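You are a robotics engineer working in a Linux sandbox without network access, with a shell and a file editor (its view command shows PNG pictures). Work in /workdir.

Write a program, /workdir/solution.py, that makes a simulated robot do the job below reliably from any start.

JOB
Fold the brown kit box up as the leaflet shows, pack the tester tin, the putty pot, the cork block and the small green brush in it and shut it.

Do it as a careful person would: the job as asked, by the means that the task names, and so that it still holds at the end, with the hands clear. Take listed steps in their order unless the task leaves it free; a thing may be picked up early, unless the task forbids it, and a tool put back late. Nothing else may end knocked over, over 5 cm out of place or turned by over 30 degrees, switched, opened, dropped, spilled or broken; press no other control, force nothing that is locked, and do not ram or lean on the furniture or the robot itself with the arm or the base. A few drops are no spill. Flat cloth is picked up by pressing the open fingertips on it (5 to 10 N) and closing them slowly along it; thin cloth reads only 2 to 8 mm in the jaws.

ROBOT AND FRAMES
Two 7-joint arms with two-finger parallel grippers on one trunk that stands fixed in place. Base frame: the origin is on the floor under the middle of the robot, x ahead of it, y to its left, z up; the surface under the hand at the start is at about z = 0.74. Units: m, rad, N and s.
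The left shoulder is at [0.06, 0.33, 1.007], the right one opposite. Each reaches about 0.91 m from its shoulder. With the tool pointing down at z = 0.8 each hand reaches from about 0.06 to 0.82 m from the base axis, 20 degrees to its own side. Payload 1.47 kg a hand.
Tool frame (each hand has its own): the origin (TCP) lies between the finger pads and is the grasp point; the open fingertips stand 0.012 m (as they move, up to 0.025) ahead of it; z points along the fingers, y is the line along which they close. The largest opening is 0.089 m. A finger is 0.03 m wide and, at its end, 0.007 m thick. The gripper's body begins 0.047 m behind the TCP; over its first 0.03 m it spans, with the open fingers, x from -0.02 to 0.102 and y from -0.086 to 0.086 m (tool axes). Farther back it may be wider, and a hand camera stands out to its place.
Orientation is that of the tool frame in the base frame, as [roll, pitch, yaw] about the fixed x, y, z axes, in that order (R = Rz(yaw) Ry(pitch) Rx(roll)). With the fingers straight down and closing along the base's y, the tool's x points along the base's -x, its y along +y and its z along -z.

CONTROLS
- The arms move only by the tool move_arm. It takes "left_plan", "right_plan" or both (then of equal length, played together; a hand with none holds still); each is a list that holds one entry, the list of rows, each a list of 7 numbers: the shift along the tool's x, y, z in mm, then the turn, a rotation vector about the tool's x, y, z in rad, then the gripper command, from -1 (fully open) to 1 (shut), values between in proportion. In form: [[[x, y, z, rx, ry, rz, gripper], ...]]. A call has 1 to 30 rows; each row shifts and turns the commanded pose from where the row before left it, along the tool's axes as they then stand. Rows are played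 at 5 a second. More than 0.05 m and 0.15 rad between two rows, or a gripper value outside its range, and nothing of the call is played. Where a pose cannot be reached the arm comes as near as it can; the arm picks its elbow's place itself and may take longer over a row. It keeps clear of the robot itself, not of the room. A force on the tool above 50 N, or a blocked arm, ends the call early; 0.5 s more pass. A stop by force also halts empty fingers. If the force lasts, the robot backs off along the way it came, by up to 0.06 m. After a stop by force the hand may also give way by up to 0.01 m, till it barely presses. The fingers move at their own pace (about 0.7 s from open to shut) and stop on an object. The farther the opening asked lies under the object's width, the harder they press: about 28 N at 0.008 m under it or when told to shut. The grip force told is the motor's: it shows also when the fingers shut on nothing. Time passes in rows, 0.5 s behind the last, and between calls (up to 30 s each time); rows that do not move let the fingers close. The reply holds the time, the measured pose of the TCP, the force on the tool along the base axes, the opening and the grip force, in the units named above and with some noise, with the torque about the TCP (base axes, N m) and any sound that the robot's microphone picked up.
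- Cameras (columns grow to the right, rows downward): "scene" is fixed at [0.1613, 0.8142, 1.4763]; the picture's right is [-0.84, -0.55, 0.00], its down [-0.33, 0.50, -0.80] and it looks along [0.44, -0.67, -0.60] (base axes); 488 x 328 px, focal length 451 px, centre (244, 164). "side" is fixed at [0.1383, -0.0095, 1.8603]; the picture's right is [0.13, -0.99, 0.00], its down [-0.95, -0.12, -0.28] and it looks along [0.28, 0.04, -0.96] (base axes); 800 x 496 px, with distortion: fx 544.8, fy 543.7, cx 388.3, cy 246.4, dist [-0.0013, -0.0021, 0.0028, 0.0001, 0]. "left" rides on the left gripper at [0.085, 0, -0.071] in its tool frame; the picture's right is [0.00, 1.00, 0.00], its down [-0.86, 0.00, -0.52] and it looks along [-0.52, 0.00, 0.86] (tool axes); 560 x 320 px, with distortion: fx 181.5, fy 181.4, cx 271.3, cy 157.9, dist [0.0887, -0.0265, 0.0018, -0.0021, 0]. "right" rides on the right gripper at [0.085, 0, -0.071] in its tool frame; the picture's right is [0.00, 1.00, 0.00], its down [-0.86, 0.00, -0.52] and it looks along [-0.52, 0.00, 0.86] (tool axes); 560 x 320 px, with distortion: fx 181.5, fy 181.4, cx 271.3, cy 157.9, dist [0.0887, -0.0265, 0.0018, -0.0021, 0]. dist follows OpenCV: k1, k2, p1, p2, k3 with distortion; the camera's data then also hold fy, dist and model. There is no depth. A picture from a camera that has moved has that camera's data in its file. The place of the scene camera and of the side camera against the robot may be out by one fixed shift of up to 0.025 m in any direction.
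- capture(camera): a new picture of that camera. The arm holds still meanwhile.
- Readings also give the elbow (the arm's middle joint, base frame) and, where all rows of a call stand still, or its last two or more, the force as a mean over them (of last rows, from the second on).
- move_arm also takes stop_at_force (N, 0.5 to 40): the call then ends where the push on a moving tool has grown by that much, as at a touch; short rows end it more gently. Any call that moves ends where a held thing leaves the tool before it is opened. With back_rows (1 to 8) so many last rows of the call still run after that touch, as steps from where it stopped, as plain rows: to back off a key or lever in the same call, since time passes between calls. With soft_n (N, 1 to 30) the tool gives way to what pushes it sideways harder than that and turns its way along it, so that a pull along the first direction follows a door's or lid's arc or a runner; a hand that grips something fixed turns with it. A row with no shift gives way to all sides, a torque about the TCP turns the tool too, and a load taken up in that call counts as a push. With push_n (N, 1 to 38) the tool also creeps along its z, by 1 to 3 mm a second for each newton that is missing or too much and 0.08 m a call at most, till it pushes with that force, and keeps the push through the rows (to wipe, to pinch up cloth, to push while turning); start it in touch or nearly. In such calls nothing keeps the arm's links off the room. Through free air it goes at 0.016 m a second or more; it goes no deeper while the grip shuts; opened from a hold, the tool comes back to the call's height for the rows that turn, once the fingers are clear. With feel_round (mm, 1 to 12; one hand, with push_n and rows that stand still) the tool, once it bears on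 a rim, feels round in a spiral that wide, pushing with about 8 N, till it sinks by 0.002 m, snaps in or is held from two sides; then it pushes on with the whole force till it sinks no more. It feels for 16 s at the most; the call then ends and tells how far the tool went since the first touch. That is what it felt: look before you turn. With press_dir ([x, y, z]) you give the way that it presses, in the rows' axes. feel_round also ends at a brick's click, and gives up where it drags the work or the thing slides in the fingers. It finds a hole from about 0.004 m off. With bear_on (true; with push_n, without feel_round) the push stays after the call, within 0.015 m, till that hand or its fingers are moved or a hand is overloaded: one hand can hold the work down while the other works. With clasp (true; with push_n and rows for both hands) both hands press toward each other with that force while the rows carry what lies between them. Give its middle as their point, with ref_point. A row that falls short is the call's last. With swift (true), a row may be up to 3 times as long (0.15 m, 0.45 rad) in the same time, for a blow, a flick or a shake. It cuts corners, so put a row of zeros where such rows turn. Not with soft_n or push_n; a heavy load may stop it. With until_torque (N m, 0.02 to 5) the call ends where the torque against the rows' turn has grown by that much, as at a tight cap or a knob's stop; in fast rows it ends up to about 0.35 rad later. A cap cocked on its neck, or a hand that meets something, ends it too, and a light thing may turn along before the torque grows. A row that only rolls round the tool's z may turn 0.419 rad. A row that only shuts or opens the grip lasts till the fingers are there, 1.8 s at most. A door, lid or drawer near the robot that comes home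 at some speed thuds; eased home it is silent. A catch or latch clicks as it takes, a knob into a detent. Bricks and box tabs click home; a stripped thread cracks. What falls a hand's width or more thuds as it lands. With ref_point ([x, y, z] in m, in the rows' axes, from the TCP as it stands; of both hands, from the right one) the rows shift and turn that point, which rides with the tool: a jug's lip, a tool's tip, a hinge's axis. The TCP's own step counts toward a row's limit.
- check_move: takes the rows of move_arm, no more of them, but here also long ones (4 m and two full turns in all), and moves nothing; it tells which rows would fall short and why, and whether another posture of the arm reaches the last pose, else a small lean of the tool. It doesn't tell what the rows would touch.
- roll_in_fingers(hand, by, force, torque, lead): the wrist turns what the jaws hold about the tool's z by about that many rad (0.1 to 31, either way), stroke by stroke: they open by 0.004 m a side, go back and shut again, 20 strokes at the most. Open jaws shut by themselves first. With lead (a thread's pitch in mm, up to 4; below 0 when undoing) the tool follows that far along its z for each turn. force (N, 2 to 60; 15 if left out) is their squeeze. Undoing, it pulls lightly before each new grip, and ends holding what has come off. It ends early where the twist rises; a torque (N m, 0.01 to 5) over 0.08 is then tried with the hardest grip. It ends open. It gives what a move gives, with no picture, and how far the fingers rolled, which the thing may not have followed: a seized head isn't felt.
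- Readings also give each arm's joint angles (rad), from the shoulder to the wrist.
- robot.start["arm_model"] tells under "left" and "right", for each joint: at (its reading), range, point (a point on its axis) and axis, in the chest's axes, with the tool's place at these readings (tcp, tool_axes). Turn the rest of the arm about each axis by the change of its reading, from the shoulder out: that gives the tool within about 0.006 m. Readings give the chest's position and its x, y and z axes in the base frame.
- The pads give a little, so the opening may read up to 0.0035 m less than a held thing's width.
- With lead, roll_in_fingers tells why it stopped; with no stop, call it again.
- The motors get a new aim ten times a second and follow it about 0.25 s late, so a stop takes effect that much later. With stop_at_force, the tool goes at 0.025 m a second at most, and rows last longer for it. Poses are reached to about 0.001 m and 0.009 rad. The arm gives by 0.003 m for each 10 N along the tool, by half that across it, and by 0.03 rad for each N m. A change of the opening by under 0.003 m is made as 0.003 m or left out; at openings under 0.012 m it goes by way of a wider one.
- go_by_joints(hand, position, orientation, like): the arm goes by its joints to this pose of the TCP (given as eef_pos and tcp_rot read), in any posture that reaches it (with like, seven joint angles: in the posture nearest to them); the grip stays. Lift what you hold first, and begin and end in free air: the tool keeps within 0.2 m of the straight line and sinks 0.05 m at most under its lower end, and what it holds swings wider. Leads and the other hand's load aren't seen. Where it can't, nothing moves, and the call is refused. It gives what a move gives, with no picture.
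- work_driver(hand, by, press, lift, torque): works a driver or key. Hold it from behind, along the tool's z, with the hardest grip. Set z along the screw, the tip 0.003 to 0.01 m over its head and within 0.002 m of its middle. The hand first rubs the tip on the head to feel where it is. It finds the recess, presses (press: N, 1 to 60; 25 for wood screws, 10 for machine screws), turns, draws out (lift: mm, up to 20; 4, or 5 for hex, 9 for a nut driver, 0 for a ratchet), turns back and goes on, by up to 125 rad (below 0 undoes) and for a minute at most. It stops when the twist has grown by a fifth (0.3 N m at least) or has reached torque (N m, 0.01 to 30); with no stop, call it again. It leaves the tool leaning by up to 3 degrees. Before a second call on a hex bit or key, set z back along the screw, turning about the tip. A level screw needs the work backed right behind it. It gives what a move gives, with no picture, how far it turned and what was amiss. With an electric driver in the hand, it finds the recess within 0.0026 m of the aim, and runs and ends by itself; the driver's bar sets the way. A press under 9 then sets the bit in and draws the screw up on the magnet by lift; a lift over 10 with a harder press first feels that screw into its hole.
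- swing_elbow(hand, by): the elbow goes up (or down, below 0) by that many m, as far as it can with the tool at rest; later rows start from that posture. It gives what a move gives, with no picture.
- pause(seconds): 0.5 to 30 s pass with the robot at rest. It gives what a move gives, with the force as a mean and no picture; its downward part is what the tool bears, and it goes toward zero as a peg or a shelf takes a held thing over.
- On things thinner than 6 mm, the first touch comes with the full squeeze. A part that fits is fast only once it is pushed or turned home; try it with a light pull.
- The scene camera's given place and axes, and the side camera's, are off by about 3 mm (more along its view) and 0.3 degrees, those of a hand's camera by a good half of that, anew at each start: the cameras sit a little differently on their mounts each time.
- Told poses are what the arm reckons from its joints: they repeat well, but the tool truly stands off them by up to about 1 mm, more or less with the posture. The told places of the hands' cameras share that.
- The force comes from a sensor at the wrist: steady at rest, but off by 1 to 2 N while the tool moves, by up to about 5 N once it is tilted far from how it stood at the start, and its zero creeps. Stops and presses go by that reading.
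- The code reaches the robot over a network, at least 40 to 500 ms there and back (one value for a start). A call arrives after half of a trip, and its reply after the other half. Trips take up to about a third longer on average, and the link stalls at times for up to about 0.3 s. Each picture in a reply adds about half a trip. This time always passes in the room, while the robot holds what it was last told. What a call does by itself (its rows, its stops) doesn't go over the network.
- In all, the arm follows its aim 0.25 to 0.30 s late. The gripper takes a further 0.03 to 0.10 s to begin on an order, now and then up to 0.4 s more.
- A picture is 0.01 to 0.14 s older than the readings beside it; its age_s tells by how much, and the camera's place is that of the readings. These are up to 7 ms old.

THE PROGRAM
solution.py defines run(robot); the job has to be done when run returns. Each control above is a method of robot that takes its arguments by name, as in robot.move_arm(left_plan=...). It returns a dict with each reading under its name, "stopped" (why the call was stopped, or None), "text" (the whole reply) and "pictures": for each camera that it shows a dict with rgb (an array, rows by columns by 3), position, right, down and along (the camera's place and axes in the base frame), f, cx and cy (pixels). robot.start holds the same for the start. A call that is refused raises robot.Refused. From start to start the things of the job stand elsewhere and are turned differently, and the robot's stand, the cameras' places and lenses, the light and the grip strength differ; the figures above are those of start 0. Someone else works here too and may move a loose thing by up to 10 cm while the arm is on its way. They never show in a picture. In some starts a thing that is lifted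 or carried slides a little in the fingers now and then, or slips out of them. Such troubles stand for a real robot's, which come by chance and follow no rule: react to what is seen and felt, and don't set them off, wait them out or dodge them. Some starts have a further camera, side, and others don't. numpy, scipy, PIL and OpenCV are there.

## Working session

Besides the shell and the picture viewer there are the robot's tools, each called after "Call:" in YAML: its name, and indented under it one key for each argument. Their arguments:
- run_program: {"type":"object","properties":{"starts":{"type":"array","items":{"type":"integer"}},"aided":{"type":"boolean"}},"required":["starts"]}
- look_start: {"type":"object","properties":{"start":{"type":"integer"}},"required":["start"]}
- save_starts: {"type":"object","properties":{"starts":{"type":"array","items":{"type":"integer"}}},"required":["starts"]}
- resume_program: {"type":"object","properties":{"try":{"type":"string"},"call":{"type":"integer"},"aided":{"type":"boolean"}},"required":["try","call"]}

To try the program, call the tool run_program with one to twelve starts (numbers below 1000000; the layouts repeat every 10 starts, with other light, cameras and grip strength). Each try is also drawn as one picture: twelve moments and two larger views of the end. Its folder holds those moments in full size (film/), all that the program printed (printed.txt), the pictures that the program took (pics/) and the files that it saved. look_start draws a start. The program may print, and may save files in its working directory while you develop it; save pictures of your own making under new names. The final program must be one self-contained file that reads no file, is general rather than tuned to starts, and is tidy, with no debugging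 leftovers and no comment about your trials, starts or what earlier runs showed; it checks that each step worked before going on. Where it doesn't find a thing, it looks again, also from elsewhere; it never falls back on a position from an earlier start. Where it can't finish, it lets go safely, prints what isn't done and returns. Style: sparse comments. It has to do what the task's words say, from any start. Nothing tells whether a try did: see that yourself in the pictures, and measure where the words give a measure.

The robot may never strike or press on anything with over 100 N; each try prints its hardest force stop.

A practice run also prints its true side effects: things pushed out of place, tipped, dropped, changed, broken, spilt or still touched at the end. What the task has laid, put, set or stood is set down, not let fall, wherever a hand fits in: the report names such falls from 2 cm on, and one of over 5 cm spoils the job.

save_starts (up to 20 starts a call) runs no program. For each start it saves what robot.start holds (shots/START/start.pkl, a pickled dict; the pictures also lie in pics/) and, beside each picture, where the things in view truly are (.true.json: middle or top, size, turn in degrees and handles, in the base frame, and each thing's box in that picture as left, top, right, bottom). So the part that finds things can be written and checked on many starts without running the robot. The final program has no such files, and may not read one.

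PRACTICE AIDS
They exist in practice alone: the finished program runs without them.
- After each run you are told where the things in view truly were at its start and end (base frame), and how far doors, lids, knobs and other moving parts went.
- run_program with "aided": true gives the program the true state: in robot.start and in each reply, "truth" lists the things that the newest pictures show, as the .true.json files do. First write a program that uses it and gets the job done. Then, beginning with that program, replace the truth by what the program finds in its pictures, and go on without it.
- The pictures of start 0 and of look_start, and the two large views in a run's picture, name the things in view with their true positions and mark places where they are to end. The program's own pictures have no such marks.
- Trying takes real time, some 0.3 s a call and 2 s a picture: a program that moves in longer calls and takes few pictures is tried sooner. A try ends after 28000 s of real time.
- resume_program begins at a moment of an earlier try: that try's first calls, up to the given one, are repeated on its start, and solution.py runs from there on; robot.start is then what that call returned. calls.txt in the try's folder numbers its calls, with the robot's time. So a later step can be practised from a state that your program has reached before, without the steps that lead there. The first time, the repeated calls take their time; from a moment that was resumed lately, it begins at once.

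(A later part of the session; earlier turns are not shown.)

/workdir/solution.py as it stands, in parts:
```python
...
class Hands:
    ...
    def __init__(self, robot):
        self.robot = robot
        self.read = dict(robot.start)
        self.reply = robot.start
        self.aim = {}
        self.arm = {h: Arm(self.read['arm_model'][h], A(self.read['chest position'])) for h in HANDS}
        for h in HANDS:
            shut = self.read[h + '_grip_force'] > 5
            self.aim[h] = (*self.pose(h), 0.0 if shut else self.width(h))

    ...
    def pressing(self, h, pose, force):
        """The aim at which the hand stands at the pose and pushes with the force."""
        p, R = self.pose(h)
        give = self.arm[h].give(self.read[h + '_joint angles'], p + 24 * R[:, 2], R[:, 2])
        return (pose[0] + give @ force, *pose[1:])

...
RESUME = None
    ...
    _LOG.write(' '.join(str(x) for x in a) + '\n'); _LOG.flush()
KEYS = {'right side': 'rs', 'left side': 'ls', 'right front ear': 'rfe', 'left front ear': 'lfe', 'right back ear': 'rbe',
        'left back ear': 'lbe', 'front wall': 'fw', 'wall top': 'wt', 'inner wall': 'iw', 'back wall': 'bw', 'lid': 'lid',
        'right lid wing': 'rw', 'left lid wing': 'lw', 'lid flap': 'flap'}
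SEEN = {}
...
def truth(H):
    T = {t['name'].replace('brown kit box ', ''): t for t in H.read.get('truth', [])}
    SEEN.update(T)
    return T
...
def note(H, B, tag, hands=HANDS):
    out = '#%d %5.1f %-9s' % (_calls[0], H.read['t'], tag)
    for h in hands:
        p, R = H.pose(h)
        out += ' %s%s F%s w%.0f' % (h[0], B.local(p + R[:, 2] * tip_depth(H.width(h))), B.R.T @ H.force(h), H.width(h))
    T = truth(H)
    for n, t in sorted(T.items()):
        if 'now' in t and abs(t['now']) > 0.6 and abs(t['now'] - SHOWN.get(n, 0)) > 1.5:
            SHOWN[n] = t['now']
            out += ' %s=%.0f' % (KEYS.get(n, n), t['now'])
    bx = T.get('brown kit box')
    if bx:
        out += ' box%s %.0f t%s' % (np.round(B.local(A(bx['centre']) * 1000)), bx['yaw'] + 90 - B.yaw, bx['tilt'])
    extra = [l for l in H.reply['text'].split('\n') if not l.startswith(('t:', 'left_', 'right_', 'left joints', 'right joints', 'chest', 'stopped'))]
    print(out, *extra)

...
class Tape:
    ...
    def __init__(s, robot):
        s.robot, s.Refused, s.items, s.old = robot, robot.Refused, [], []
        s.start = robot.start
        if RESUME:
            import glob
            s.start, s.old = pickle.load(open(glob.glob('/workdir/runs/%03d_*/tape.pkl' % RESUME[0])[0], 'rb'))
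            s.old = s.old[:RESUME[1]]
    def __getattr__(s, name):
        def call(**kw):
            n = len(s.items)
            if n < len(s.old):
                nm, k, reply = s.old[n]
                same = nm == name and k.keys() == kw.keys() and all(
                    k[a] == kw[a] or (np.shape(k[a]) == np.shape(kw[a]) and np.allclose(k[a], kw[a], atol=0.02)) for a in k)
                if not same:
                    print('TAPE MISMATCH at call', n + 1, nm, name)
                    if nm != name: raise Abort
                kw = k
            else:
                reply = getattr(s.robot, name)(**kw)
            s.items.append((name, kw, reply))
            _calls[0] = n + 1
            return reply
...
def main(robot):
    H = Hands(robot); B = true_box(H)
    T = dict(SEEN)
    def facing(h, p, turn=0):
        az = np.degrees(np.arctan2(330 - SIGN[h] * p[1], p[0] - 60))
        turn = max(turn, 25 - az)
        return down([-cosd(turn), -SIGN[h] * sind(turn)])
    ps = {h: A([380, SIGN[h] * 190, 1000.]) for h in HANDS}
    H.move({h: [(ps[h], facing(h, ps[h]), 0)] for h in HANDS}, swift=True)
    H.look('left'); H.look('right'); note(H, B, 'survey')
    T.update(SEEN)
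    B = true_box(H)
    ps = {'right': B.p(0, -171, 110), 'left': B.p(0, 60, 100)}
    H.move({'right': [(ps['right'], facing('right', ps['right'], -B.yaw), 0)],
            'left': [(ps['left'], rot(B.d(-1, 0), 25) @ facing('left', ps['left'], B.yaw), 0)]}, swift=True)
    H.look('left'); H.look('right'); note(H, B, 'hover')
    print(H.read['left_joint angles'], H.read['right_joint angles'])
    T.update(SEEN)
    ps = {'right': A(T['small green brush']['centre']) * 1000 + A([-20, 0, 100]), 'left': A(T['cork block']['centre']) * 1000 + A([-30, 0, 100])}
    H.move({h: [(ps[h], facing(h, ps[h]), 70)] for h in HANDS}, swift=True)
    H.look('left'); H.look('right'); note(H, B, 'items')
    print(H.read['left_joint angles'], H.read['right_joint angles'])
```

```bash
mkdir -p /workdir/src && cd /workdir && cat > src/a_robot.py <<'E'
"""Folds the kit box, packs the four things and shuts the lid. Lengths are in mm, angles in degrees."""
import cv2
import numpy as np
from scipy import ndimage
from scipy.spatial.transform import Rotation

A = np.array
HANDS = ('left', 'right')
OTHER = {'left': 'right', 'right': 'left'}
SIGN = {'left': 1, 'right': -1}
UP = A([0.0, 0.0, 1.0])
TABLE = 740.0
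OPEN = 88.8
STAY = (None, None, None)


class Hitch(Exception):
    """A step went wrong and may be tried again."""


class Unfinished(Exception):
    """A step could not be done."""


def expect(condition, otherwise):
    if not condition:
        raise Hitch(otherwise)


def norm(v):
    return np.linalg.norm(v, axis=-1)


def unit(v):
    return A(v, float) / np.linalg.norm(v)


def sind(a):
    return np.sin(np.radians(a))


def cosd(a):
    return np.cos(np.radians(a))


def ray(a):
    return A([cosd(a), sind(a)])


def heading(v):
    return np.degrees(np.arctan2(v[1], v[0]))


def wrap(a):
    return (a + 180) % 360 - 180


def span(a, b, step):
    return np.linspace(a, b, max(1, int(np.ceil(abs(b - a) / step))) + 1)[1:]


def turned(vector):
    return cv2.Rodrigues(A(vector, float))[0]


def rot(axis, angle):
    return turned(unit(axis) * np.radians(angle))


def rotvec(R):
    return Rotation.from_matrix(R).as_rotvec()


class Frame:
    """The box's axes: origin under the middle of its floor, x toward the lid, y left, z up."""

    def __init__(self, x, y, yaw):
        self.pose = A([x, y, yaw], float)
        self.o = A([x, y, TABLE])
        self.yaw = yaw
        self.R = rot(UP, yaw)

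    def p(self, x, y, z=0):
        return self.o + self.d(x, y, z)

    def d(self, x, y, z=0):
        return self.R @ A([x, y, z], float)

    def local(self, points):
        return (points - self.o) @ self.R

    def world(self, points):
        return points @ self.R.T + self.o

    def distance(self, other):
        return max(norm(self.p(x, 0) - other.p(x, 0)) for x in (-150, 250))


# The hands. A pose is (TCP, rotation, opening).

def facing(h, turn):
    """Fingers down; the camera is toward the robot at turn 0, inward at 90, ahead at 180."""
    x = A([-cosd(turn), -SIGN[h] * sind(turn), 0])
    return np.column_stack([x, np.cross(-UP, x), -UP])


def bearing(h, p):
    return heading([p[0] - 60, 330 - SIGN[h] * p[1]])


def turn_range(h, p):
    return 25 - bearing(h, p), 330 - bearing(h, p)


def lean_and_roll(h, pose):
    """The tool's lean from the vertical, and about how far the wrist is rolled from its middle."""
    p, R = pose[:2]
    axis = np.cross(-UP, R[:, 2])
    lean = axis / max(norm(axis), 1e-9) * np.arccos(np.clip(-R[2, 2], -1, 1))
    x = turned(-lean) @ R[:, 0]
    return lean, wrap(heading([-x[0], -SIGN[h] * x[1]]) + bearing(h, p) - 180)


def tip_depth(opening):
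    return np.sqrt(54.7 ** 2 - (opening / 2 - 9.4) ** 2) - 29.5


def tip(point, R, opening=0.0):
    return point - R[:, 2] * tip_depth(opening), R, opening


def touch(point, R, normal):
    """The shut fingertips meet a face of this normal at the point."""
    side = np.clip(-4 * R.T @ normal, -1, 1)
    return tip(point - R @ A([15 * side[0], 6 * side[1], 0]), R)


def hand_gap(pose, points):
    """Distance of each point from the gripper."""
    p, R, w = pose
    x, y, z = ((points - p) @ R).T
    d = tip_depth(w)
    blocks = [(-15, 15, w / 2 + 8, d - 20, d), (-16, 16, w / 2 + 22, d - 45, d - 20),
              (-20, 20, w / 2 + 48, -77, d - 45), (20, 104, 30, -110, -47), (-55, 55, 55, -260, -77)]
    return np.min([norm(np.maximum(0, np.stack([np.maximum(x0 - x, x - x1), abs(y) - half,
                                                np.maximum(z0 - z, z - z1)], -1)))
                   for x0, x1, half, z0, z1 in blocks], axis=0)


class Arm:
    """An arm's joints, and how far they give under a load."""
    JOINT_GIVE = A([0.92, 0.79, 1.12, 1.4, 4.8, 0.9, 14.6]) * 1e-3

    def __init__(self, model, chest):
        self.zero = A(model['at'])
        self.points = A(model['point']) + chest
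        self.axes = A([unit(a) for a in model['axis']])

    def give(self, angles, point, along):
        """mm per N at a point of the tool."""
        R, t = np.eye(3), np.zeros(3)
        levers = []
        for p, axis, change in zip(self.points, self.axes, A(angles) - self.zero):
            levers.append(np.cross(R @ axis, point / 1000 - (R @ p + t)))
            Q = turned(axis * change)
            R, t = R @ Q, R @ (p - Q @ p) + t
        J = A(levers).T
        return 1000 * (J * self.JOINT_GIVE) @ J.T + 0.13 * np.eye(3) + 0.16 * np.outer(along, along)


class Hands:
    """Moves both arms through lists of poses and keeps the newest readings."""
    EASY_POSTURE = [0.9, -0.5, -0.4, 2.35, -0.2, 1.25, -2.5]

    def __init__(self, robot):
        self.robot = robot
        self.read = dict(robot.start)
        self.reply = robot.start
        self.heard = ''
        self.arm = {h: Arm(self.read['arm_model'][h], A(self.read['chest position'])) for h in HANDS}
        self.aim = {h: (*self.pose(h), self.width(h)) for h in HANDS}

    def pose(self, h):
        return (A(self.read[h + '_eef_pos']) * 1000,
                Rotation.from_euler('xyz', self.read[h + '_tcp_rot']).as_matrix())

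    def width(self, h):
        return self.read[h + '_grip_width'] * 1000

    def force(self, h):
        return A(self.reply.get(h + '_mean force', self.read[h + '_wrist_force']))

    def pressing(self, h, pose, force):
        """The aim at which the hand stands at the pose and pushes with the force."""
        p, R = self.pose(h)
        give = self.arm[h].give(self.read[h + '_joint angles'], p + 24 * R[:, 2], R[:, 2])
        return (pose[0] + give @ force, *pose[1:])

    def take(self, reply):
        self.read.update(reply)
        self.reply = reply
        self.heard += ' '.join(line for line in reply['text'].split('\n') if line.startswith('heard'))
        return reply

    def wait(self, seconds):
        self.take(self.robot.pause(seconds=seconds))

    def look(self, h):
        reply = self.robot.capture(camera=h)
        self.read.update(reply)
        return View(reply['pictures'][h], self.width(h))

    def track(self, h, ways, step, turn):
        p, R, w = self.aim[h]
        poses = []
        for q, Q, v in ways:
            q, Q, w = p if q is None else q, R if Q is None else Q, w if v is None else v
            change = rotvec(R.T @ Q)
            n = max(1, int(np.ceil(max(norm(q - p) / step, norm(change) / turn))))
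            poses += [(p + (q - p) * i / n, R @ turned(change * i / n), w) for i in range(1, n + 1)]
            p, R = q, Q
        return poses

    def plan(self, h, track):
        p, R, _ = self.aim[h]
        rows = []
        for q, Q, w in track:
            grip = np.clip(1 - 2 * w / OPEN, -1, 1)
            rows.append([float(x) for x in (*(R.T @ (q - p)), *rotvec(R.T @ Q), grip)])
            p, R = q, Q
        return [rows]

    def move(self, ways, swift=False):
        step, turn = (80, 0.36) if swift else (45, 0.14)
        tracks = {h: self.track(h, poses, step, turn) for h, poses in ways.items()}
        n = max(map(len, tracks.values()))
        tracks = {h: t + t[-1:] * (n - len(t)) for h, t in tracks.items()}
        for i in range(0, n, 30):
            part = {h: t[i:i + 30] for h, t in tracks.items()}
            plans = {h + '_plan': self.plan(h, t) for h, t in part.items()}
            self.take(self.robot.move_arm(**plans, **({'swift': True} if swift else {})))
            self.aim.update({h: t[-1] for h, t in part.items()})
            self.confirm(part)

    def confirm(self, moved):
        trouble = self.reply['stopped']
        for h in HANDS:
            (p, R), (q, Q, w) = self.pose(h), self.aim[h]
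            load = norm(self.force(h))
            if self.reply['stopped']:
                self.aim[h] = (p, R, w)
            elif norm(p - q) > 3 + 0.9 * load or norm(rotvec(Q.T @ R)) > 0.04 + 0.004 * load:
                self.aim[h] = (p, R, w)
                trouble = f'the {h} hand fell short'
            elif h in moved and load < 1.2:
                self.aim[h] = (q + 0.25 * (p - q), Q, w)
        expect(not trouble, trouble)

    def unwind(self, h, point):
        """Goes to a place in free air in a known posture of the arm."""
        R = facing(h, 0)
        self.take(self.robot.go_by_joints(hand=h, position=list(point / 1000), like=self.EASY_POSTURE,
                                          orientation=list(Rotation.from_matrix(R).as_euler('xyz'))))
        self.aim[h] = (*self.pose(h), self.aim[h][2])

    def rise(self, h, height):
        """Takes the load off the hand and lifts it, with the fingertips to at least that height."""
        p, R = self.pose(h)
        lift = max(0, TABLE + height - p[2] - 24 * R[2, 2])
        return [(p + UP, R, None), (p + UP * max(lift, 1), None, None)]

    def swing(self, h, start, goal, via=None):
        """Poses between two poses, rolling the way round that the wrist allows."""
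        (lean0, roll0), (lean1, roll1) = lean_and_roll(h, start), lean_and_roll(h, goal)
        marks, points = [0, 1], [start[0], goal[0]]
        if via is not None and abs(roll1 - roll0) > 50:
            marks, points = [0, 0.25, 0.75, 1], [start[0], via, via, goal[0]]
        poses = []
        for k in span(0, 1, 1 if abs(roll1 - roll0) <= 50 else 0.25):
            p = A([np.interp(k, marks, c) for c in A(points).T])
            roll = roll0 + k * (roll1 - roll0)
            poses.append((p, turned(lean0 + k * (lean1 - lean0)) @ facing(h, roll + 180 - bearing(h, p)), goal[2]))
        return poses
E
cat > src/b_model.py <<'E'


# The box. Panel: parent, a point of its crease, the way from the crease to its free end, its flat outline.

CARD = 2.8


def mirrored(half):
    return half + [(x, -y) for x, y in half[::-1]]


def box_panels():
    panels = {
        'floor': (None, None, None, mirrored([(-76.5, 106.5), (76.5, 106.5)])),
        'front wall': ('floor', (-76.5, 0), (-1, 0), mirrored([(-125.6, 107), (-76.5, 107)])),
        'wall top': ('front wall', (-125.6, 0), (-1, 0), mirrored([(-132.3, 105), (-125.6, 105)])),
        'inner wall': ('wall top', (-132.3, 0), (-1, 0), mirrored([(-180, 100.5), (-132.3, 103)])),
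        'back wall': ('floor', (76.5, 0), (1, 0), mirrored([(76.5, 107), (125.5, 107)])),
        'lid': ('back wall', (125.5, 0), (1, 0), mirrored([(125.5, 102), (268.5, 102)])),
        'flap': ('lid', (268.5, 0), (1, 0), mirrored([(268.5, 96), (309, 86)])),
    }
    for h, s in SIGN.items():
        for name, parent, crease, out, outline in (
                ('side', 'floor', (0, 106.5), (0, 1), [(-73.2, 106.5), (-73.2, 155.5), (73.2, 155.5), (73.2, 106.5)]),
                ('front ear', h + ' side', (-73.2, 0), (-1, 0),
                 [(-73.2, 109), (-131.7, 111), (-131.7, 143), (-120, 154.5), (-73.2, 154.5)]),
                ('back ear', h + ' side', (73.2, 0), (1, 0), [(73.2, 109), (128, 111), (128, 154), (73.2, 154.5)]),
                ('wing', 'lid', (0, 102), (0, 1),
                 [(133, 102), (142, 123), (158, 137), (178, 143.5), (246, 143.5), (262, 125), (262, 102)])):
            panels[f'{h} {name}'] = (parent, (crease[0], s * crease[1]), (out[0], s * out[1]),
                                     [(x, s * y) for x, y in outline])
    return panels


PANELS = box_panels()


def placements(angles):
    """Rotation and shift that take each panel from the flat sheet to where it is folded."""
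    placed = {'floor': (np.eye(3), np.zeros(3))}
    for name, (parent, crease, out, _) in list(PANELS.items())[1:]:
        Q, c = rot(np.cross([*out, 0], UP), angles[name]), A([*crease, CARD / 2])
        R, t = placed[parent]
        placed[name] = (R @ Q, R @ (c - Q @ c) + t)
    return placed


def along_outline(corners, step):
    corners = A(corners, float)
    return np.vstack([a + np.outer(span(0, 1, step / max(norm(b - a), 1e-6)), b - a)
                      for a, b in zip(corners, np.roll(corners, -1, 0))])


def box_points(angles):
    return np.vstack([np.insert(along_outline(PANELS[name][3], 12), 2, CARD / 2, 1) @ R.T + t
                      for name, (R, t) in placements(angles).items()])


# The things: length, width, height, the width and the place along it where it is gripped.

THINGS = {'tester tin': (54, 54, 23, 54, 0), 'putty pot': (49, 49, 22, 49, 0),
          'cork block': (69, 43, 20, 43, 0), 'small green brush': (126, 25, 16, 18, -14)}


def is_round(name):
    return THINGS[name][0] == THINGS[name][1]


def thing_outline(name, place):
    length, width, height = THINGS[name][:3]
    if is_round(name):
        outline = ray(np.arange(0, 360, 20)).T * width / 2
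    else:
        outline = along_outline(mirrored([(-length / 2, width / 2), (length / 2, width / 2)]), 10)
    return place.world(np.insert(outline, 2, height, 1))


def gaps(poses, points, patch):
    """For each pose (x, y, yaw) of the box, how far the nearest point is from a patch (x0, x1, y0, y1) of it."""
    if not len(points):
        return np.full(len(poses), 1e3)
    dx, dy = points[:, 0] - poses[:, :1], points[:, 1] - poses[:, 1:2]
    c, s = ray(poses[:, 2:])
    x, y = c * dx + s * dy, c * dy - s * dx
    beyond_x = np.maximum(patch[0] - x, x - patch[1])
    beyond_y = np.maximum(min(patch[2:]) - y, y - max(patch[2:]))
    outside = np.hypot(np.maximum(beyond_x, 0), np.maximum(beyond_y, 0))
    return (outside + np.minimum(np.maximum(beyond_x, beyond_y), 0)).min(1)
E
cat > src/d_job.py <<'E'


class Crease:
    """Poses of the fingertips' leading edge in the plane across a crease: u outward from it, z up."""

    def __init__(self, foot, out, R):
        self.foot, self.out, self.R = foot, out, R

    def at(self, u, z):
        return touch(self.foot + self.out * u + UP * z, self.R, self.out)

    def arc(self, angle, radius, below=0):
        """At the rim of a panel of this radius, or that far below the rim."""
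        return self.at(*(A([0, CARD / 2]) + radius * ray(angle) + CARD / 2 * ray(angle - 90)
                         - below * ray(max(angle, 90))))

    def load(self, angle, squeeze, turning):
        u, z = turning * ray(angle + 90) - squeeze * ray(angle)
        return self.out * u + UP * z

    def settle(self, tcp, radius):
        """Shifts the crease so that the hand, where it stands, is at the rim of the flat panel."""
        off = tcp - self.at(radius, 0)[0]
        self.foot = self.foot + self.out * (off @ self.out) + UP * off[2]


class Job:
    HOVER = 115

    def __init__(self, robot):
        self.H = Hands(robot)
        self.B = None
        self.angles = dict.fromkeys(PANELS, 0.0)
        self.things = {}
        self.leaflet = np.zeros((0, 3))
        self.free = 'right'

    # Getting about

    def upright(self, h, turn, x, y, lean=0):
        """Fingers down, turned against the box as nearly as the wrist allows, leaning to the hand's own side."""
        turn = np.clip(turn + SIGN[h] * self.B.yaw, *turn_range(h, self.B.p(x, y)))
        return rot(self.B.d(-SIGN[h], 0), lean) @ facing(h, turn)

    def travel(self, goals):
        H, ways = self.H, {}
        for h, goal in goals.items():
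            ways[h] = H.rise(h, min(self.HOVER, goal[0][2] - TABLE - 24))
            via = A([420, self.B.o[1] + SIGN[h] * 175, TABLE + 175])
            ways[h] += H.swing(h, (ways[h][-1][0], H.aim[h][1]), goal, via)
        H.move(ways, swift=True)

    def hover(self, goals, panels=()):
        """Brings the hands over their work and looks; follows the box if it has moved."""
        for _ in range(4):
            before = self.B
            self.travel(goals())
            self.locate(panels)
            if before.distance(self.B) < 20:
                return
        raise Hitch('the box keeps moving')

    def step(self, what, look, done, work, tries=3):
        """Looks, and works until a look shows that it is done."""
        for n in range(tries + 1):
            try:
                look()
                if done():
                    return
                if n < tries:
                    work()
            except Hitch as hitch:
                print(f'{what}: {hitch}')
                self.back_off()
        raise Unfinished(what)

    def back_off(self):
        H = self.H
        for h in HANDS:
            try:
                if H.read[h + '_grip_force'] > 5 and H.width(h) > 1.5:
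                    H.move({h: [(*H.pose(h), min(OPEN, H.width(h) + 20)), STAY, STAY]})
                H.move({h: H.rise(h, self.HOVER)})
            except Hitch:
                pass

    def clutter(self, but=None):
        return np.vstack([np.zeros((0, 3))] + [thing_outline(n, p) for n, p in self.things.items() if n != but])

    def room(self, poses, patch, margin=25):
        return np.minimum(gaps(poses, self.clutter(), patch), gaps(poses, self.leaflet, patch) - margin)

    def finger_room(self, poses, h, rim, places):
        """Room for a finger beside the rim, at each of these places along it."""
        return A([self.room(poses, (x - 19, x + 19, SIGN[h] * rim, SIGN[h] * (rim + 28)), 40) for x in places])

    def finger_place(self, h, rim, places):
        room = self.finger_room(self.B.pose[None], h, rim, places)[:, 0]
        return places[np.argmax(np.minimum(room, 10))]

    # Folding

    def holder(self, h, x, y, turn=180, lean=25, height=0):
        """The hand that holds the card down, at a height over its spot."""
        R = self.upright(h, turn, x, SIGN[h] * y, lean)
        return tip(self.B.p(x, SIGN[h] * y, CARD) - R[:, 2] * height / cosd(lean), R)

    def hold_down(self, h, spot, force, brace=(0, 0)):
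        loads = (-UP * force / 2, -UP * force, self.B.d(*brace) - UP * force)
        return ([self.holder(h, *spot, height=z) for z in (50, 15, 4)]
                + [self.H.pressing(h, self.holder(h, *spot), f) for f in loads])

    def meet_rim(self, h, C, radius, holding):
        """Slides a finger over the table against the rim of a flat panel."""
        H = self.H

        def on_table(u, push=0):
            return H.pressing(h, C.at(radius + u, 0), -C.out * push - 3 * UP)

        H.move({h: [C.at(radius + 10, z) for z in (55, 15, 4)]
                + [on_table(7), on_table(3), on_table(0, 2), on_table(0, 7), STAY], **holding})
        for more in (-2.5, -5, -7.5):
            if H.force(h) @ C.out > 3.5:
                break
            H.move({h: [on_table(more, 7), STAY]})
        expect(H.force(h) @ C.out > 2.5 and H.pose(h)[0][2] < C.at(0, 2.5)[0][2], 'the rim was not felt')
        C.settle(H.pose(h)[0], radius)

    def bend(self, h, name, C, radius, turning, over, seconds, holding):
        """Lifts a panel's rim by friction, gets under it and bends it so far that it springs back to its place."""
        H = self.H

        def lift(t):
            squeeze = np.interp(t, [0, 8, 30, 45], [1.8, 2.7, 2.7, 2.2])
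            return H.pressing(h, C.arc(t, radius), turning * C.load(t, squeeze, np.interp(t, [0, 3, 20], [0.1, 0.3, 1])))

        def push(t):
            load = C.load(t, np.interp(t, [20, 45, 85], [1.6, 1.4, 0]), np.interp(t, [18, 35, 100], [0.3, 1, 0.8]))
            return H.pressing(h, C.arc(t, radius, 8), turning * load)

        start = self.angles[name] - 8
        if start < 12:
            self.meet_rim(h, C, radius, holding)
            H.move({h: [lift(t) for t in (0, 2, 5, 9, 15, 23, 33, 45)]})
            expect(H.force(h) @ C.out > 2.5, 'the rim slipped')
            ways, start = [C.arc(30, radius), C.arc(20, radius + 5), C.arc(18, radius + 5, 8)], 18
        else:
            outside = C.arc(start, radius + 6, 8)
            H.move({h: [(outside[0] + UP * 50, *outside[1:]), outside], **holding})
            ways = []
        angles = [t for t in (19, 24, 32, 44, 58) if t > start] + list(span(58, over, 15))
        H.move({h: ways + [C.arc(start, radius + 1, 8)] + [push(t) for t in angles if t > start]})
        if seconds:
            H.wait(seconds)
        H.move({h: [C.arc(t, radius, 8) for t in span(over, 0.55 * over, 18)] + [C.arc(0.48 * over, radius + 14)]})

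    def fold_panel(self, h, name, crease, turn, spot, radius, turning, over, seconds, least, force):
        """crease() gives the place on the crease where the finger works; spot() is the holder's."""
        o, out = OTHER[h], A(PANELS[name][2])

        def across():
            x, y = crease()
            return Crease(self.B.p(x, y), self.B.d(*out), self.upright(h, turn, *(A([x, y]) + radius * out)))

        def goals():
            return {h: across().at(radius + 10, self.HOVER), o: self.holder(o, *spot(), height=self.HOVER)}

        def work():
            more = 8 if self.angles[name] > 0.8 * least else 0
            holding = {o: self.hold_down(o, spot(), force, 1.3 * turning * out)}
            self.bend(h, name, across(), radius, turning, min(over + more, 166), seconds and seconds + more, holding)
            self.angles[name] = least + 6

        self.step(f'folding the {name}', lambda: self.hover(goals, [name]), lambda: self.angles[name] > least, work)

    def fold_side(self, h):
        def x():
            return self.finger_place(h, 156, (0, 15, -15, 30, -30, 45, -45))

        self.fold_panel(h, h + ' side', lambda: (x(), SIGN[h] * 106.5), 0, lambda: (x(), 25),
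                        radius=49, turning=3.9, over=157, seconds=2, least=79, force=28)

    def fold_wing(self, h):
        def x():
            return self.finger_place(h, 144, (200, 212, 190, 224, 234))

        self.fold_panel(h, h + ' wing', lambda: (x(), SIGN[h] * 102), 0, lambda: (x() - 5, 22),
                        radius=41.5, turning=3.9, over=160, seconds=2, least=82, force=28)

    def fold_flap(self, h):
        self.fold_panel(h, 'flap', lambda: (268.5, SIGN[h] * 12), 270, lambda: (190, 20, 35, 22),
                        radius=40.5, turning=6.2, over=106, seconds=0, least=40, force=32)

    def fold_ears(self, h):
        s, o, spot = SIGN[h], OTHER[h], (30, 22)
        ears = {1: h + ' back ear', -1: h + ' front ear'}

        def beside(x, y, z=28):
            return tip(self.B.p(x, s * y, z), self.upright(h, 0, 100, s * 130))

        def on_ear(end, t, gap=0):
            along, normal = A([end * cosd(t), -s * sind(t)]), A([end * sind(t), s * cosd(t)])
            point = A([end * 73.2, s * 109]) + 44 * along + (CARD / 2 + gap) * normal
            return touch(self.B.p(*point, 20), beside(0, 0)[1], self.B.d(*normal))

        def goals():
            return {h: beside(20, 142, self.HOVER), o: self.holder(o, *spot, height=self.HOVER)}

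        def work():
            self.H.move({h: [beside(20, 142, z) for z in (75, 45, 28)], o: self.hold_down(o, spot, 22)})
            for end, name in ears.items():
                if self.angles[name] < 72:
                    ways = [beside(end * 112, 142)] + [on_ear(end, t) for t in (0, 15, 35, 55, 75, 90, 105, 125, 145, 165)]
                    ways += [on_ear(end, t) for t in (145, 125, 105)] + [on_ear(end, 86, 6), beside(end * 100, 142)]
                    self.H.move({h: ways})
                    self.angles[name] = 85
            self.H.move({h: [beside(-45, y) for y in (142, 122, 113, 113, 138)]})

        self.step(f'folding the {h} ears', lambda: self.hover(goals, [h + ' side', *ears.values()]),
                  lambda: min(self.angles[n] for n in ears.values()) > 72, work)

    def astride(self, h, x, y, z, opening):
        """The fingers on both sides of the front wall."""
        R = self.upright(h, 270, x, SIGN[h] * y, 15)
        return tip(self.B.p(x, SIGN[h] * (y + 0.27 * (z - 20)), z), R, opening)

    def fold_front(self, h):
        s, o, spot = SIGN[h], OTHER[h], (32, 22)
        walls = ('front wall', 'wall top', 'inner wall')

        def across(x):
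            return Crease(self.B.p(x, s * 20), self.B.d(-1, 0), self.upright(h, 270, -190, s * 20))

        def goals():
            x = -129 if self.angles['front wall'] < 80 else -60
            return {h: across(x).at(61, self.HOVER), o: self.holder(o, *spot, height=self.HOVER)}

        def work():
            holding = {o: self.hold_down(o, spot, 30, (-7, 0))}
            self.lift_front(h, across(-129), holding)
            self.roll_front(h, across(-76.5))
            self.lock_front(h, across(-76.5).R)
            self.angles.update(dict.fromkeys(walls, 90.0))

        self.step('rolling the front wall into its slots', lambda: self.hover(goals, walls),
                  lambda: min(self.angles[n] for n in walls) > 75, work)

    def lift_front(self, h, C, holding):
        H = self.H
        self.meet_rim(h, C, 51, holding)
        loads = {t: C.load(t, np.interp(t, [0, 8, 40, 65], [9, 14, 14, 12]), np.interp(t, [0, 3, 30], [0.5, 1.5, 5.3]))
                 for t in (0, 2, 5, 9, 15, 22, 30, 40, 50, 62)}
        H.move({h: [H.pressing(h, C.arc(t, 51), load) for t, load in loads.items()]})
        expect(H.force(h) @ C.out > 2.5, 'the rim slipped')
        H.move({h: [C.arc(50, 48), C.arc(36, 51), C.arc(28, 62), C.at(62, 20), C.at(60, 5)]})

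    def roll_front(self, h, C):
        """Pushes the inner wall's end up and over, so that the three creases bend in turn."""
        H = self.H

        def on_inner(wall, top, inner, force=0, below=12):
            total = wall + top + inner
            u, z = (A([0, CARD / 2]) + 49.1 * ray(wall) + 6.7 * ray(wall + top) + 47.7 * ray(total)
                    + CARD / 2 * ray(total - 90) - below * ray(max(total, 90)))
            return H.pressing(h, C.at(u - 12 * np.clip((total - 172) / 30, 0, 1), max(z, 3)), C.load(total, 0, force))

        H.move({h: [on_inner(*k) for k in (
            (0, 7, 5), (0, 14, 11), (4, 22, 16), (10, 30, 20), (20, 36, 22), (32, 38, 22), (45, 38, 20),
            (57, 36, 20, 3), (69, 36, 20, 3), (80, 36, 20, 3), (88, 40, 20, 3))]})
        expect(H.force(h) @ C.out > 1.2, 'the wall did not come up')
        H.move({h: [on_inner(*k, below=10) for k in (
            (89, 52, 20, 6), (89, 68, 21, 6), (89, 82, 22, 7), (89, 90, 28, 7), (89, 90, 38, 7), (89, 90, 48, 7))]})

    def lock_front(self, h, R):
        """The other hand pinches the two walls together, then this one presses the tabs home."""
        H, B, s, o = self.H, self.B, SIGN[h], OTHER[h]

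        def pinch(x, z, opening):
            return self.astride(o, x, 68, z, opening)

        def on_top(z):
            return tip(B.p(-72, s * 20, z), R)

        halfway = tip(B.p(0, -s * 110, 110), self.upright(o, 225, 0, -s * 110, 20))
        H.move({o: H.rise(o, 55) + [halfway, pinch(-58.5, 100, 66)]}, swift=True)
        H.move({o: [pinch(-58.5, z, 66) for z in (60, 26, 26, 10)] + [pinch(-58.5, 10, 48), STAY, STAY]})
        H.move({o: [pinch(-62.5, 10, 36), pinch(-66.5, 10, 24), STAY]})
        H.move({o: [pinch(-68.5, 10, 0), pinch(-71.5, 10, 0), STAY]})
        expect(5 < H.width(o) < 15, 'the two walls did not come together')
        H.move({o: [pinch(-73, 10, 0), STAY], h: H.rise(h, 72) + [on_top(66)]})
        H.move({o: [pinch(-73, 10, 16), STAY]})
        for force in (8, 28):
            H.move({h: [H.pressing(h, on_top(52), -UP * force), STAY]})
        H.move({h: [on_top(53), on_top(70)], o: [STAY, pinch(-73, 10, 26), pinch(-73, 70, 26)]})

    # Sliding the box to where the arms can work on it

    def candidates(self, xs, patches):
        """Places for the box, and a cost for getting there past the things on the table."""
        x0, y0, yaw0 = self.B.pose
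        turns = np.linspace(yaw0, SIGN[self.free] * 2, 7)
        grid = np.meshgrid(xs, y0 + np.arange(-150, 151, 10), turns)
        poses = np.column_stack([g.ravel() for g in grid])
        cost = 0.15 * abs(poses[:, 1] - SIGN[self.free] * 40) + 2 * abs(poses[:, 2] - turns[-1])
        for patch in patches:
            enough = min(12, self.room(self.B.pose[None], patch)[0])
            for k in (0.2, 0.4, 0.6, 0.8, 1):
                cost += 20 * np.maximum(0, enough - self.room(self.B.pose + k * (poses - self.B.pose), patch))
        return poses, cost

    def place_for_lid(self):
        poses, cost = self.candidates(np.arange(340, 451, 10), [(-78, 130, -110, 110), (130, 309, -144, 144)])
        s = SIGN[self.free]
        rim = poses[:, :2] + 325 * ray(poses[:, 2]).T
        cost += 5 * np.maximum(0, norm(rim - A([60, s * 318])) - 685) + 1.5 * abs(poses[:, 0] - 395)
        for h in HANDS:
            cost += 10 * np.maximum(0, 10 - self.finger_room(poses, h, 144, (190, 212, 234)).max(0))
        return Frame(*poses[np.argmin(cost)])

    def place_for_packing(self):
        poses, cost = self.candidates(np.arange(440, 491, 10), [(-78, 300, -112, 112)])
        cost += abs(poses[:, 0] - 467) + np.maximum(0, 50 - self.room(poses, (-78, 260, -110, 110)))
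        return Frame(*poses[np.argmin(cost)])

    def slide(self, choose):
        H = self.H
        h = 'right' if self.B.yaw > 0 else 'left'
        o = OTHER[h]
        goal = []

        def goals():
            aside = (90, SIGN[o] * 130)
            return {h: self.astride(h, -73.2, 55, self.HOVER, 34),
                    o: tip(self.B.p(*aside, 150), self.upright(o, 0, *aside))}

        def work():
            B = self.B
            goal[:] = [choose()]
            H.move({h: [self.astride(h, -73.2, 55, z, 34) for z in (75, 50, 22)] + [(None, None, 0), STAY, STAY]})
            expect(5 < H.width(h) < 15, 'the wall is not between the fingers')
            frames = [Frame(*(B.pose + k * k * (3 - 2 * k) * (goal[0].pose - B.pose))) for k in span(0, 1, 0.125)]
            ways = {k: [(F.world(B.local(H.aim[k][0])), F.R @ B.R.T @ H.aim[k][1], None) for F in frames] for k in HANDS}
            ways[h] += [STAY, (None, None, 30), STAY, STAY]
            H.move(ways)
            self.B = goal[0]

        self.step('sliding the box', lambda: self.hover(goals), lambda: goal and self.B.distance(goal[0]) < 20, work)

    # Raising the back wall and shutting the lid

    def swung(self, pose, wall, lid, pull=0):
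        """A pose that rides on the flat lid, with the back wall and the lid turned by these angles."""
        p, R, w = pose
        p = p + self.B.d(pull, 0)
        for x, angle in ((125.5, lid), (76.5, wall)):
            Q, c = rot(self.B.d(0, -1), angle), self.B.p(x, 0, CARD / 2)
            p, R = c + Q @ (p - c), Q @ R
        return p, R, w

    def raise_back(self, h):
        H, s, o, spot = self.H, SIGN[h], OTHER[h], (-25, 25, 10, 22)

        def on_flap(away, opening, z=21):
            R = self.upright(h, 90, 268, s * 15, 50)
            return tip(self.B.p(268, s * 15, z) - R[:, 2] * away, R, opening)

        def goals():
            if self.angles['back wall'] > 15:
                above = tip(self.B.p(60, s * 170, 150), self.upright(h, 45, 60, s * 170), 60)
            else:
                above = on_flap(140, 74, 16)
            return {h: above, o: self.holder(o, *spot, height=self.HOVER)}

        def work():
            rest = self.angles['back wall'], self.angles['lid']
            H.move({h: [self.swung(on_flap(d, 74, 16), *rest) for d in (100, 60, 20, 0, 0, 0)], o: self.hold_down(o, spot, 24)})
            H.move({h: [self.swung(on_flap(0, w, z), *rest) for w, z in ((55, 19), (35, 21), (15, 21), (0, 21), (0, 21))]})
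            walls = [t for t in (1, 4, 10, *range(18, 91, 8)) if t > rest[0]]
            H.move({h: [self.swung(on_flap(0, 0), t, min(8, 0.7 * t), 2.5) for t in walls]})
            H.wait(2)
            H.move({h: [self.swung(on_flap(0, 0), t, 3, 1) for t in (84, 76, 68, 60, 52)]})
            H.move({h: [self.swung(on_flap(d, 74), 50, 0) for d in (0, 0, 0, 0, 40, 80, 120, 160)], o: H.rise(o, 75)})
            self.angles.update({'back wall': 39.0, 'lid': 2.0})

        self.step('raising the back wall', lambda: self.hover(goals, ['back wall']),
                  lambda: self.angles['back wall'] > 28, work)

    def on_wall_top(self, h, z):
        B, s = self.B, SIGN[h]
        R = rot(B.d(-s, 0), 15) @ rot(B.d(0, -1), 25) @ self.upright(h, 0, -84, s * 25)
        return tip(B.p(-84, s * 25, z - CARD), R)

    def shut(self, h):
        s, o = SIGN[h], OTHER[h]

        def goals():
            x = 60 if self.angles['lid'] > 80 else 150
            return {h: tip(self.B.p(x, s * 190, 150), self.upright(h, 180, x, s * 190, 20)), o: self.on_wall_top(o, 130)}

        def work():
            self.swing_lid(h)
            self.tuck_flap(h)
            self.angles.update({'back wall': 89.0, 'lid': 91.0, 'flap': 87.0})
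            self.H.wait(4)

        self.step('shutting the lid', lambda: self.hover(goals, ['back wall', 'lid']),
                  lambda: self.angles['back wall'] > 80 and self.angles['back wall'] + self.angles['lid'] > 174, work)

    def swing_lid(self, h):
        """One hand holds the front wall down, this one pushes the lid over from behind."""
        H, B, s, o = self.H, self.B, SIGN[h], OTHER[h]
        C = Crease(B.p(76.5, s * 40), B.d(1, 0), self.upright(h, 180, 150, s * 40, 20))

        def on_lid(wall, lid, below, force=0, gap=0):
            total = wall + lid
            u, z = (A([gap, CARD / 2]) + 49 * ray(wall) + 144.4 * ray(total) + CARD / 2 * ray(total - 90)
                    - below * ray(max(total, 90)))
            return H.pressing(h, C.at(u, z), C.load(total, 0, force))

        start = min(32, self.angles['back wall'] - 6)
        first = on_lid(start, 0, 54, gap=8)
        H.move({h: [(first[0] + B.d(0, s * 150, 70), C.R, 0), (first[0] + B.d(0, s * 90, 20), C.R, 0), first],
                o: [self.on_wall_top(o, z) for z in (95, 64, 55)]
                + [H.pressing(o, self.on_wall_top(o, 51.5), -force * UP) for force in (10, 20)]})
        expect(H.force(o)[2] > 10, 'the front wall was not felt')
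        ways = [on_lid(*k) for k in ((start, 0, 54), (38, 0, 51), (46, 2, 46), (54, 6, 40), (64, 9, 33), (74, 10, 26), (84, 10, 20))]
        H.move({h: ways + [on_lid(90, t, 22 + t / 3, 2) for t in (12, 20, 30, 38)]})
        expect(norm(H.force(h)) < 12, 'the lid is caught')
        H.move({h: [on_lid(90, t, 22 + t / 3, 2) for t in (46, 52, 58)]})
        expect(norm(H.force(h)) < 12, 'the wings are caught')

    def tuck_flap(self, h):
        """This hand backs the box up while the other bends the flap in behind the front wall."""
        H, B, s, o = self.H, self.B, SIGN[h], OTHER[h]
        front = Crease(B.p(76.5, -s * 15), B.d(-1, 0), H.aim[o][1])
        back = Crease(B.p(77.9, s * 10), B.d(1, 0), H.aim[h][1])

        def on_flap(total, flap, force=0, gap=0):
            n = ray(total + flap + 90)
            x, z = A([0, 50.4]) + 143 * ray(total) + 25 * ray(total + flap) - (3 + gap) * n
            return H.pressing(o, front.at(-x, z), B.d(force * n[0], 0, force * n[1]))

        H.move({o: H.rise(o, 0) + [front.at(185, 75), front.at(185, 125), front.at(170, 145), on_flap(148, 53, gap=18),
                                   STAY, on_flap(148, 53, gap=5), on_flap(151, 56, 1), on_flap(153, 60, 2)]})
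        H.move({h: [back.at(*k) for k in ((-70, 135), (-20, 120), (22, 85), (22, 25), (8, 20), (0, 20))]})
        for stages in (((154, 72, 3.5), (156, 85, 5), (158, 96, 6), (160, 104, 6.5)), ((164, 102, 6), (167.5, 100, 6))):
            H.move({o: [on_flap(*k) for k in stages], h: [H.pressing(h, back.at(0, 20), B.d(-k[2], 0)) for k in stages]})
        H.move({o: [front.at(*k) for k in ((143, 57), (150, 60), (160, 70), (155, 100), (115, 100))],
                h: [back.at(-1, 20), back.at(0, 20)]})
        H.move({o: [front.at(105, z) for z in (80, 68, 60, 54, 50, 50)]})
        H.wait(2)
        H.move({o: H.rise(o, 100), h: [STAY, STAY, back.at(4, 20), back.at(15, 25), back.at(25, 100)]})

    # Packing

    def spot(self, name):
        """Where a thing is to lie in the box, and the hand's turns that put it there."""
        s = SIGN[self.tin_hand]
        return {'tester tin': (-6, s * 64, (90,)), 'putty pot': (-6, -s * 66, (90,)),
                'cork block': (-17, -s * 2, (0, 180)), 'small green brush': (47, 0, (90, 270))}[name]

    def packed(self, name):
        x, y, _ = self.B.local(thing_outline(name, self.things[name])).T
        return x.min() > -61 and x.max() < 72 and abs(y).max() < 98

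    def grasp(self, h, name):
        """The grip on a thing that keeps the hand best clear of everything else."""
        _, _, height, width, along = THINGS[name]
        place = self.things[name]
        point = place.p(along, 0, max(2.5, height - 14) + (CARD if self.packed(name) else 0))
        low, high = turn_range(h, point)
        if is_round(name):
            turns = np.arange(low, 200, 15)
        else:
            turns = (SIGN[h] * place.yaw - low + 12) % 180 + low - 12 + A([0, 180])
            turns = turns[turns < high + 12]
        standing = [self.leaflet + z * A([0.3, 0, 1]) for z in (20, 70, 120, 180, 240)]
        obstacles = np.vstack([self.clutter(name), self.B.world(box_points(self.angles)), *standing])
        grips = [(tip(point, facing(h, turn), width)[0], facing(h, turn), min(OPEN, width + 26)) for turn in turns]
        costs = [-min(25, hand_gap(grip, obstacles).min()) + 0.02 * abs(turn - 70) for grip, turn in zip(grips, turns)]
        return grips[np.argmin(costs)]

    def pack(self, name):
        H, width = self.H, THINGS[name][3]
        chosen = {}

        def look():
            for _ in range(4):
                before = self.things[name]
                y = self.B.local(before.o)[1]
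                h = chosen['hand'] if chosen and abs(y) < 110 else 'left' if y > 0 else 'right'
                p, R, w = H.aim[h] if chosen.get('laid') else self.grasp(h, name)
                aside = (-20, -SIGN[h] * 200)
                self.travel({h: (A([p[0], p[1], TABLE + 135]), R, OPEN),
                             OTHER[h]: tip(self.B.p(*aside, 170), self.upright(OTHER[h], 0, *aside), OPEN)})
                chosen.update(hand=h, laid=False)
                self.locate(thing=name)
                if norm(before.o - self.things[name].o) < 25:
                    return
            raise Hitch('it keeps moving')

        def work():
            h = chosen['hand']
            p, R, w = self.grasp(h, name)
            H.move({h: H.swing(h, H.aim[h], (p + 75 * UP, R, w)) + [(p + 30 * UP, R, w), (p, R, w)]})
            H.move({h: [(p, R, width + 8), (p, R, width - 7), STAY, STAY]})
            expect(self.holds(h, name), 'the grip missed')
            self.carry(h, name, p)
            chosen['laid'] = True

        self.step(f'packing the {name}', look, lambda: self.packed(name), work, tries=4)

    def holds(self, h, name):
        return abs(self.H.width(h) - THINGS[name][3] + 1) < 5 and self.H.read[h + '_grip_force'] > 5

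    def carry(self, h, name, start):
        H, B = self.H, self.B
        x, y, turns = self.spot(name)
        roll = lean_and_roll(h, H.aim[h])[1]
        options = [self.upright(h, turn, x, y) for turn in turns]
        R = min(options, key=lambda Q: abs(lean_and_roll(h, (B.p(x, y), Q))[1] - roll)
                + 500 * min(abs(B.R.T @ Q[:, 0])[:2]))
        held = H.aim[h][1].T @ (start - self.things[name].o)
        low = B.p(x, y, 0 if self.packed(name) else CARD) + R @ held + 0.3 * UP
        up = (start + 68 * UP, H.aim[h][1], None)
        H.move({h: [(start + 20 * UP, None, None), up]})
        expect(self.holds(h, name), 'it slipped out')
        beside = (B.p(min(x, 0), SIGN[h] * 170, up[0][2] - TABLE), R, None)
        H.move({h: H.swing(h, up, beside) + [(low + 66 * UP, R, None)]})
        expect(self.holds(h, name), 'it slipped out')
        H.move({h: [(low + z * UP, R, None) for z in (40, 15, 4, 0)] + [STAY]})
        H.move({h: [(None, None, H.width(h) + 11), STAY, STAY, (low + 30 * UP, R, None), (low + 70 * UP, R, None)]})
        self.things[name] = Frame(*B.p(x, y)[:2], self.things[name].yaw + heading(R[:, 0]) - heading(up[1][:, 0]))

    def run(self):
        self.survey()
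        first = 'left' if self.B.yaw > 0 else 'right'
        second = OTHER[first]
        self.fold_side(first)
        self.fold_side(second)
        self.fold_ears(second)
        self.fold_ears(first)
        self.fold_front(first)
        self.slide(self.place_for_lid)
        self.fold_flap(self.free)
        self.fold_wing(self.free)
        self.fold_wing(OTHER[self.free])
        self.slide(self.place_for_packing)
        self.raise_back(self.free)
        self.tin_hand = 'left' if self.B.local(self.things['tester tin'].o)[1] > 0 else 'right'
        for name in THINGS:
            self.pack(name)
        self.shut(self.free)
E
cat > src/c_see.py <<'E'


class View:
    def __init__(self, picture, opening):
        self.picture = picture
E
cat > src/z_aid.py <<'E'

np.set_printoptions(precision=1, suppress=True, linewidth=200)
import sys, pickle, traceback
_LOG = open('log.txt', 'w')
def print(*a):
    _LOG.write(' '.join(str(x) for x in a) + '\n'); _LOG.flush()
TRUE = {'right lid wing': 'right wing', 'left lid wing': 'left wing', 'lid flap': 'flap'}
SEEN, SHOWN, CALLS, JOB = {}, {}, [0], []
def short(n): return ''.join(w[0] for w in n.split()) if ' ' in n else n
def absorb(reply):
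    for t in reply.get('truth', []):
        n = t['name'].replace('brown kit box ', '')
        SEEN[TRUE.get(n, n)] = t
def true_frame(n):
    t = SEEN[n]
    return Frame(t['centre'][0] * 1000, t['centre'][1] * 1000, wrap(t['yaw'] + (90 if n == 'brown kit box' else 0)))
def note(tag, hands):
    J = JOB[0]; H, B = J.H, J.B or Frame(0, 0, 0)
    out = '#%d %.0f %s' % (CALLS[0], H.read['t'], tag)
    for h in hands:
        p, R = H.pose(h)
        q = H.read[h + '_joint angles']
        out += ' %s%s F%s' % (h[0].upper(), np.round(B.local(p + R[:, 2] * tip_depth(H.width(h))), 1).tolist(), np.round(B.R.T @ H.force(h), 1).tolist())
        if H.width(h) > 1: out += ' w%.0f' % H.width(h)
        if max(abs(q[0]), abs(q[2]), abs(q[4]), abs(q[6])) > 2.95 or abs(q[1]) > 1.9 or q[3] < 0.5: out += ' q%s' % np.round(q, 1).tolist()
    for n, t in sorted(SEEN.items()):
        if 'now' in t and abs(t['now'] - SHOWN.get(n, 0)) > 1.5:
            SHOWN[n] = t['now']
            out += ' %s=%.0f' % (short(n), t['now'])
    if 'brown kit box' in SEEN and J.B:
        F = true_frame('brown kit box')
        if F.distance(B) > 2.5: out += ' box(%.0f,%.0f,%.0f)' % (*B.local(F.o)[:2], F.yaw - B.yaw)
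    extra = [l[:150] for l in H.reply['text'].split('\n') if not l.startswith(('t:', 'left_', 'right_', 'left joints', 'right joints', 'chest', 'stopped'))]
    print(out.replace(', ', ','), *extra, H.reply['stopped'] or '')
_confirm = Hands.confirm
def confirm(self, moved):
    f = sys._getframe(2)
    note(f.f_code.co_name, [h for h in HANDS if h in moved])
    _confirm(self, moved)
Hands.confirm = confirm

class Tape:
    def __init__(s, robot):
        s.robot, s.Refused, s.items, s.old, s.start = robot, robot.Refused, [], [], robot.start
        if RESUME:
            import glob
            s.start, s.old = pickle.load(open(glob.glob('/workdir/runs/%s/tape.pkl' % RESUME[0])[0], 'rb'))[:2]
            s.old = s.old[:RESUME[1]]
        absorb(s.start)
    def __getattr__(s, name):
        def call(**kw):
            n = len(s.items)
            if n < len(s.old):
                nm, k, reply = s.old[n]
                same = nm == name and k.keys() == kw.keys() and all(
                    (isinstance(k[a], str) and k[a] == kw[a]) or (np.shape(k[a]) == np.shape(kw[a]) and not isinstance(k[a], str) and np.allclose(k[a], kw[a], atol=0.02)) for a in k)
                if not same:
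                    print('TAPE MISMATCH at call', n + 1, nm, name)
                    if nm != name: raise SystemExit
                kw = k
            else:
                reply = getattr(s.robot, name)(**kw)
            s.items.append((name, kw, reply))
            CALLS[0] = n + 1
            absorb(reply)
            return reply
        return call
    def save(s):
        pickle.dump((dict(s.start), [(a, b, dict(c)) for a, b, c in s.items], LOOKS), open('tape.pkl', 'wb'))

LOOKS = []
class Aided(Job):
    def truth(self, panels=()):
        self.B = true_frame('brown kit box')
        for n in panels:
            if n in SEEN: self.angles[n] = SEEN[n]['now']
        for n in THINGS:
            if n in SEEN: self.things[n] = true_frame(n)
    def survey(self):
        for h in HANDS: self.H.unwind(h, A([380, SIGN[h] * 190, 1000.]))
        for h in HANDS: self.H.look(h)
        self.truth()
        x, y, yaw = min(LEAFLETS, key=lambda l: norm(A(l[0]) - self.B.o[:2]))[1]
        self.leaflet = Frame(x, y, yaw).world(np.insert(along_outline(mirrored([(-210, 96), (210, 96)]), 20), 2, 0, 1))
        note('survey', HANDS)
    def locate(self, panels=(), thing=None):
        before = (self.B.pose.copy(), dict(self.angles), {n: p.pose.copy() for n, p in self.things.items()})
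        for h in HANDS: self.H.look(h)
        self.truth(panels)
        LOOKS.append((CALLS[0], list(panels), thing, before, {n: dict(t) for n, t in SEEN.items()}))
        print('  look', np.round(self.B.pose), {short(n): round(self.angles[n]) for n in panels}, *([thing, self.B.local(self.things[thing].o)[:2], wrap(self.things[thing].yaw - self.B.yaw), SEEN[thing]['tilt']] if thing else []))
    def step(self, what, *a, **k):
        print('==', what)
        Job.step(self, what, *a, **dict(k, tries=TRIES))
LEAFLETS = [((499, -45), (790, 420, -95)), ((465, -46), (758, 413, -89)), ((434, -53), (760, 400, -90)), ((458, 37), (770, 440, -90)), ((537, 38), (802, 459, -98)),
            ((484, -2), (816, 436, -90)), ((548, -68), (734, 362, -96)), ((544, -8), (800, 440, -95)), ((519, -129), (735, 341, -85)), ((457, 85), (737, 464, -104))]
TRIES = 1
def run(robot):
    T = Tape(robot)
    try:
        JOB.append(Aided(T))
        JOB[0].run()
        print('DONE')
    except Unfinished as e:
        print('UNFINISHED', e)
    except BaseException:
        print(traceback.format_exc())
    T.save()
E
cat > mk.sh <<'E'
#!/bin/bash
# mk.sh TAIL [RUNDIR CALL]
cd /workdir
if [ -n "$2" ]; then R="('$2', $3)"; else R=None; fi
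{ cat src/a_robot.py src/b_model.py src/c_see.py src/d_job.py; echo "RESUME = $R"; cat src/$1; } > solution.py
python3 -c "import ast;ast.parse(open('/workdir/solution.py').read())"
E
chmod +x mk.sh; ./mk.sh z_aid.py
python3 - <<'E'
import pickle,glob,json
for st in range(10):
    out=None
    for k in (st,st+10):
        s=pickle.load(open('/workdir/shots/%d/start.pkl'%k,'rb'))
        for f in glob.glob('/workdir/shots/%d/pics/*.true.json'%k):
            d=json.load(open(f)); d=d if isinstance(d,list) else d.get('things',[])
            for t in d:
                if t['name']=='box leaflet': out=(t['centre'],t['yaw'])
    print(st,out)
E
```

```text
0 None
1 None
2 None
3 None
4 ([0.802, 0.459, 0.873], -98.0)
5 None
6 None
7 ([0.862, 0.454, 0.873], -97.0)
8 None
9 None
```

```bash
cd /workdir && python3 - <<'E'
import pickle,glob,numpy as np,cv2
def feat(rgb):
    L=np.log(cv2.GaussianBlur(rgb.astype(np.float32),(0,0),1.0)+3)
    f=(L[...,1]-L[...,2])-0.4*(L[...,0]-L[...,1])
    f-=np.median(f)
    return cv2.cvtColor(np.clip(100+f*500,0,255).astype(np.uint8),cv2.COLOR_GRAY2RGB)
rows=[]
for st,i in ((21,1),(23,2),(26,3)):
    s,it=pickle.load(open(glob.glob('runs/042_start%d/tape.pkl'%st)[0],'rb'))
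    pics=[r['pictures'][k['camera']] for n,k,r in it if n=='capture']
    rows.append(np.hstack([pics[i]['rgb'],feat(pics[i]['rgb'])]))
s,it=pickle.load(open(glob.glob('runs/041_*/tape.pkl')[0],'rb'))
for i in (20,76):
    p=it[i-1][2]['pictures'][it[i-1][1]['camera']]
    rows.append(np.hstack([p['rgb'],feat(p['rgb'])]))
cv2.imwrite('tmp/m.png',np.vstack(rows)[...,::-1])
E
```

```text
(no output)
```

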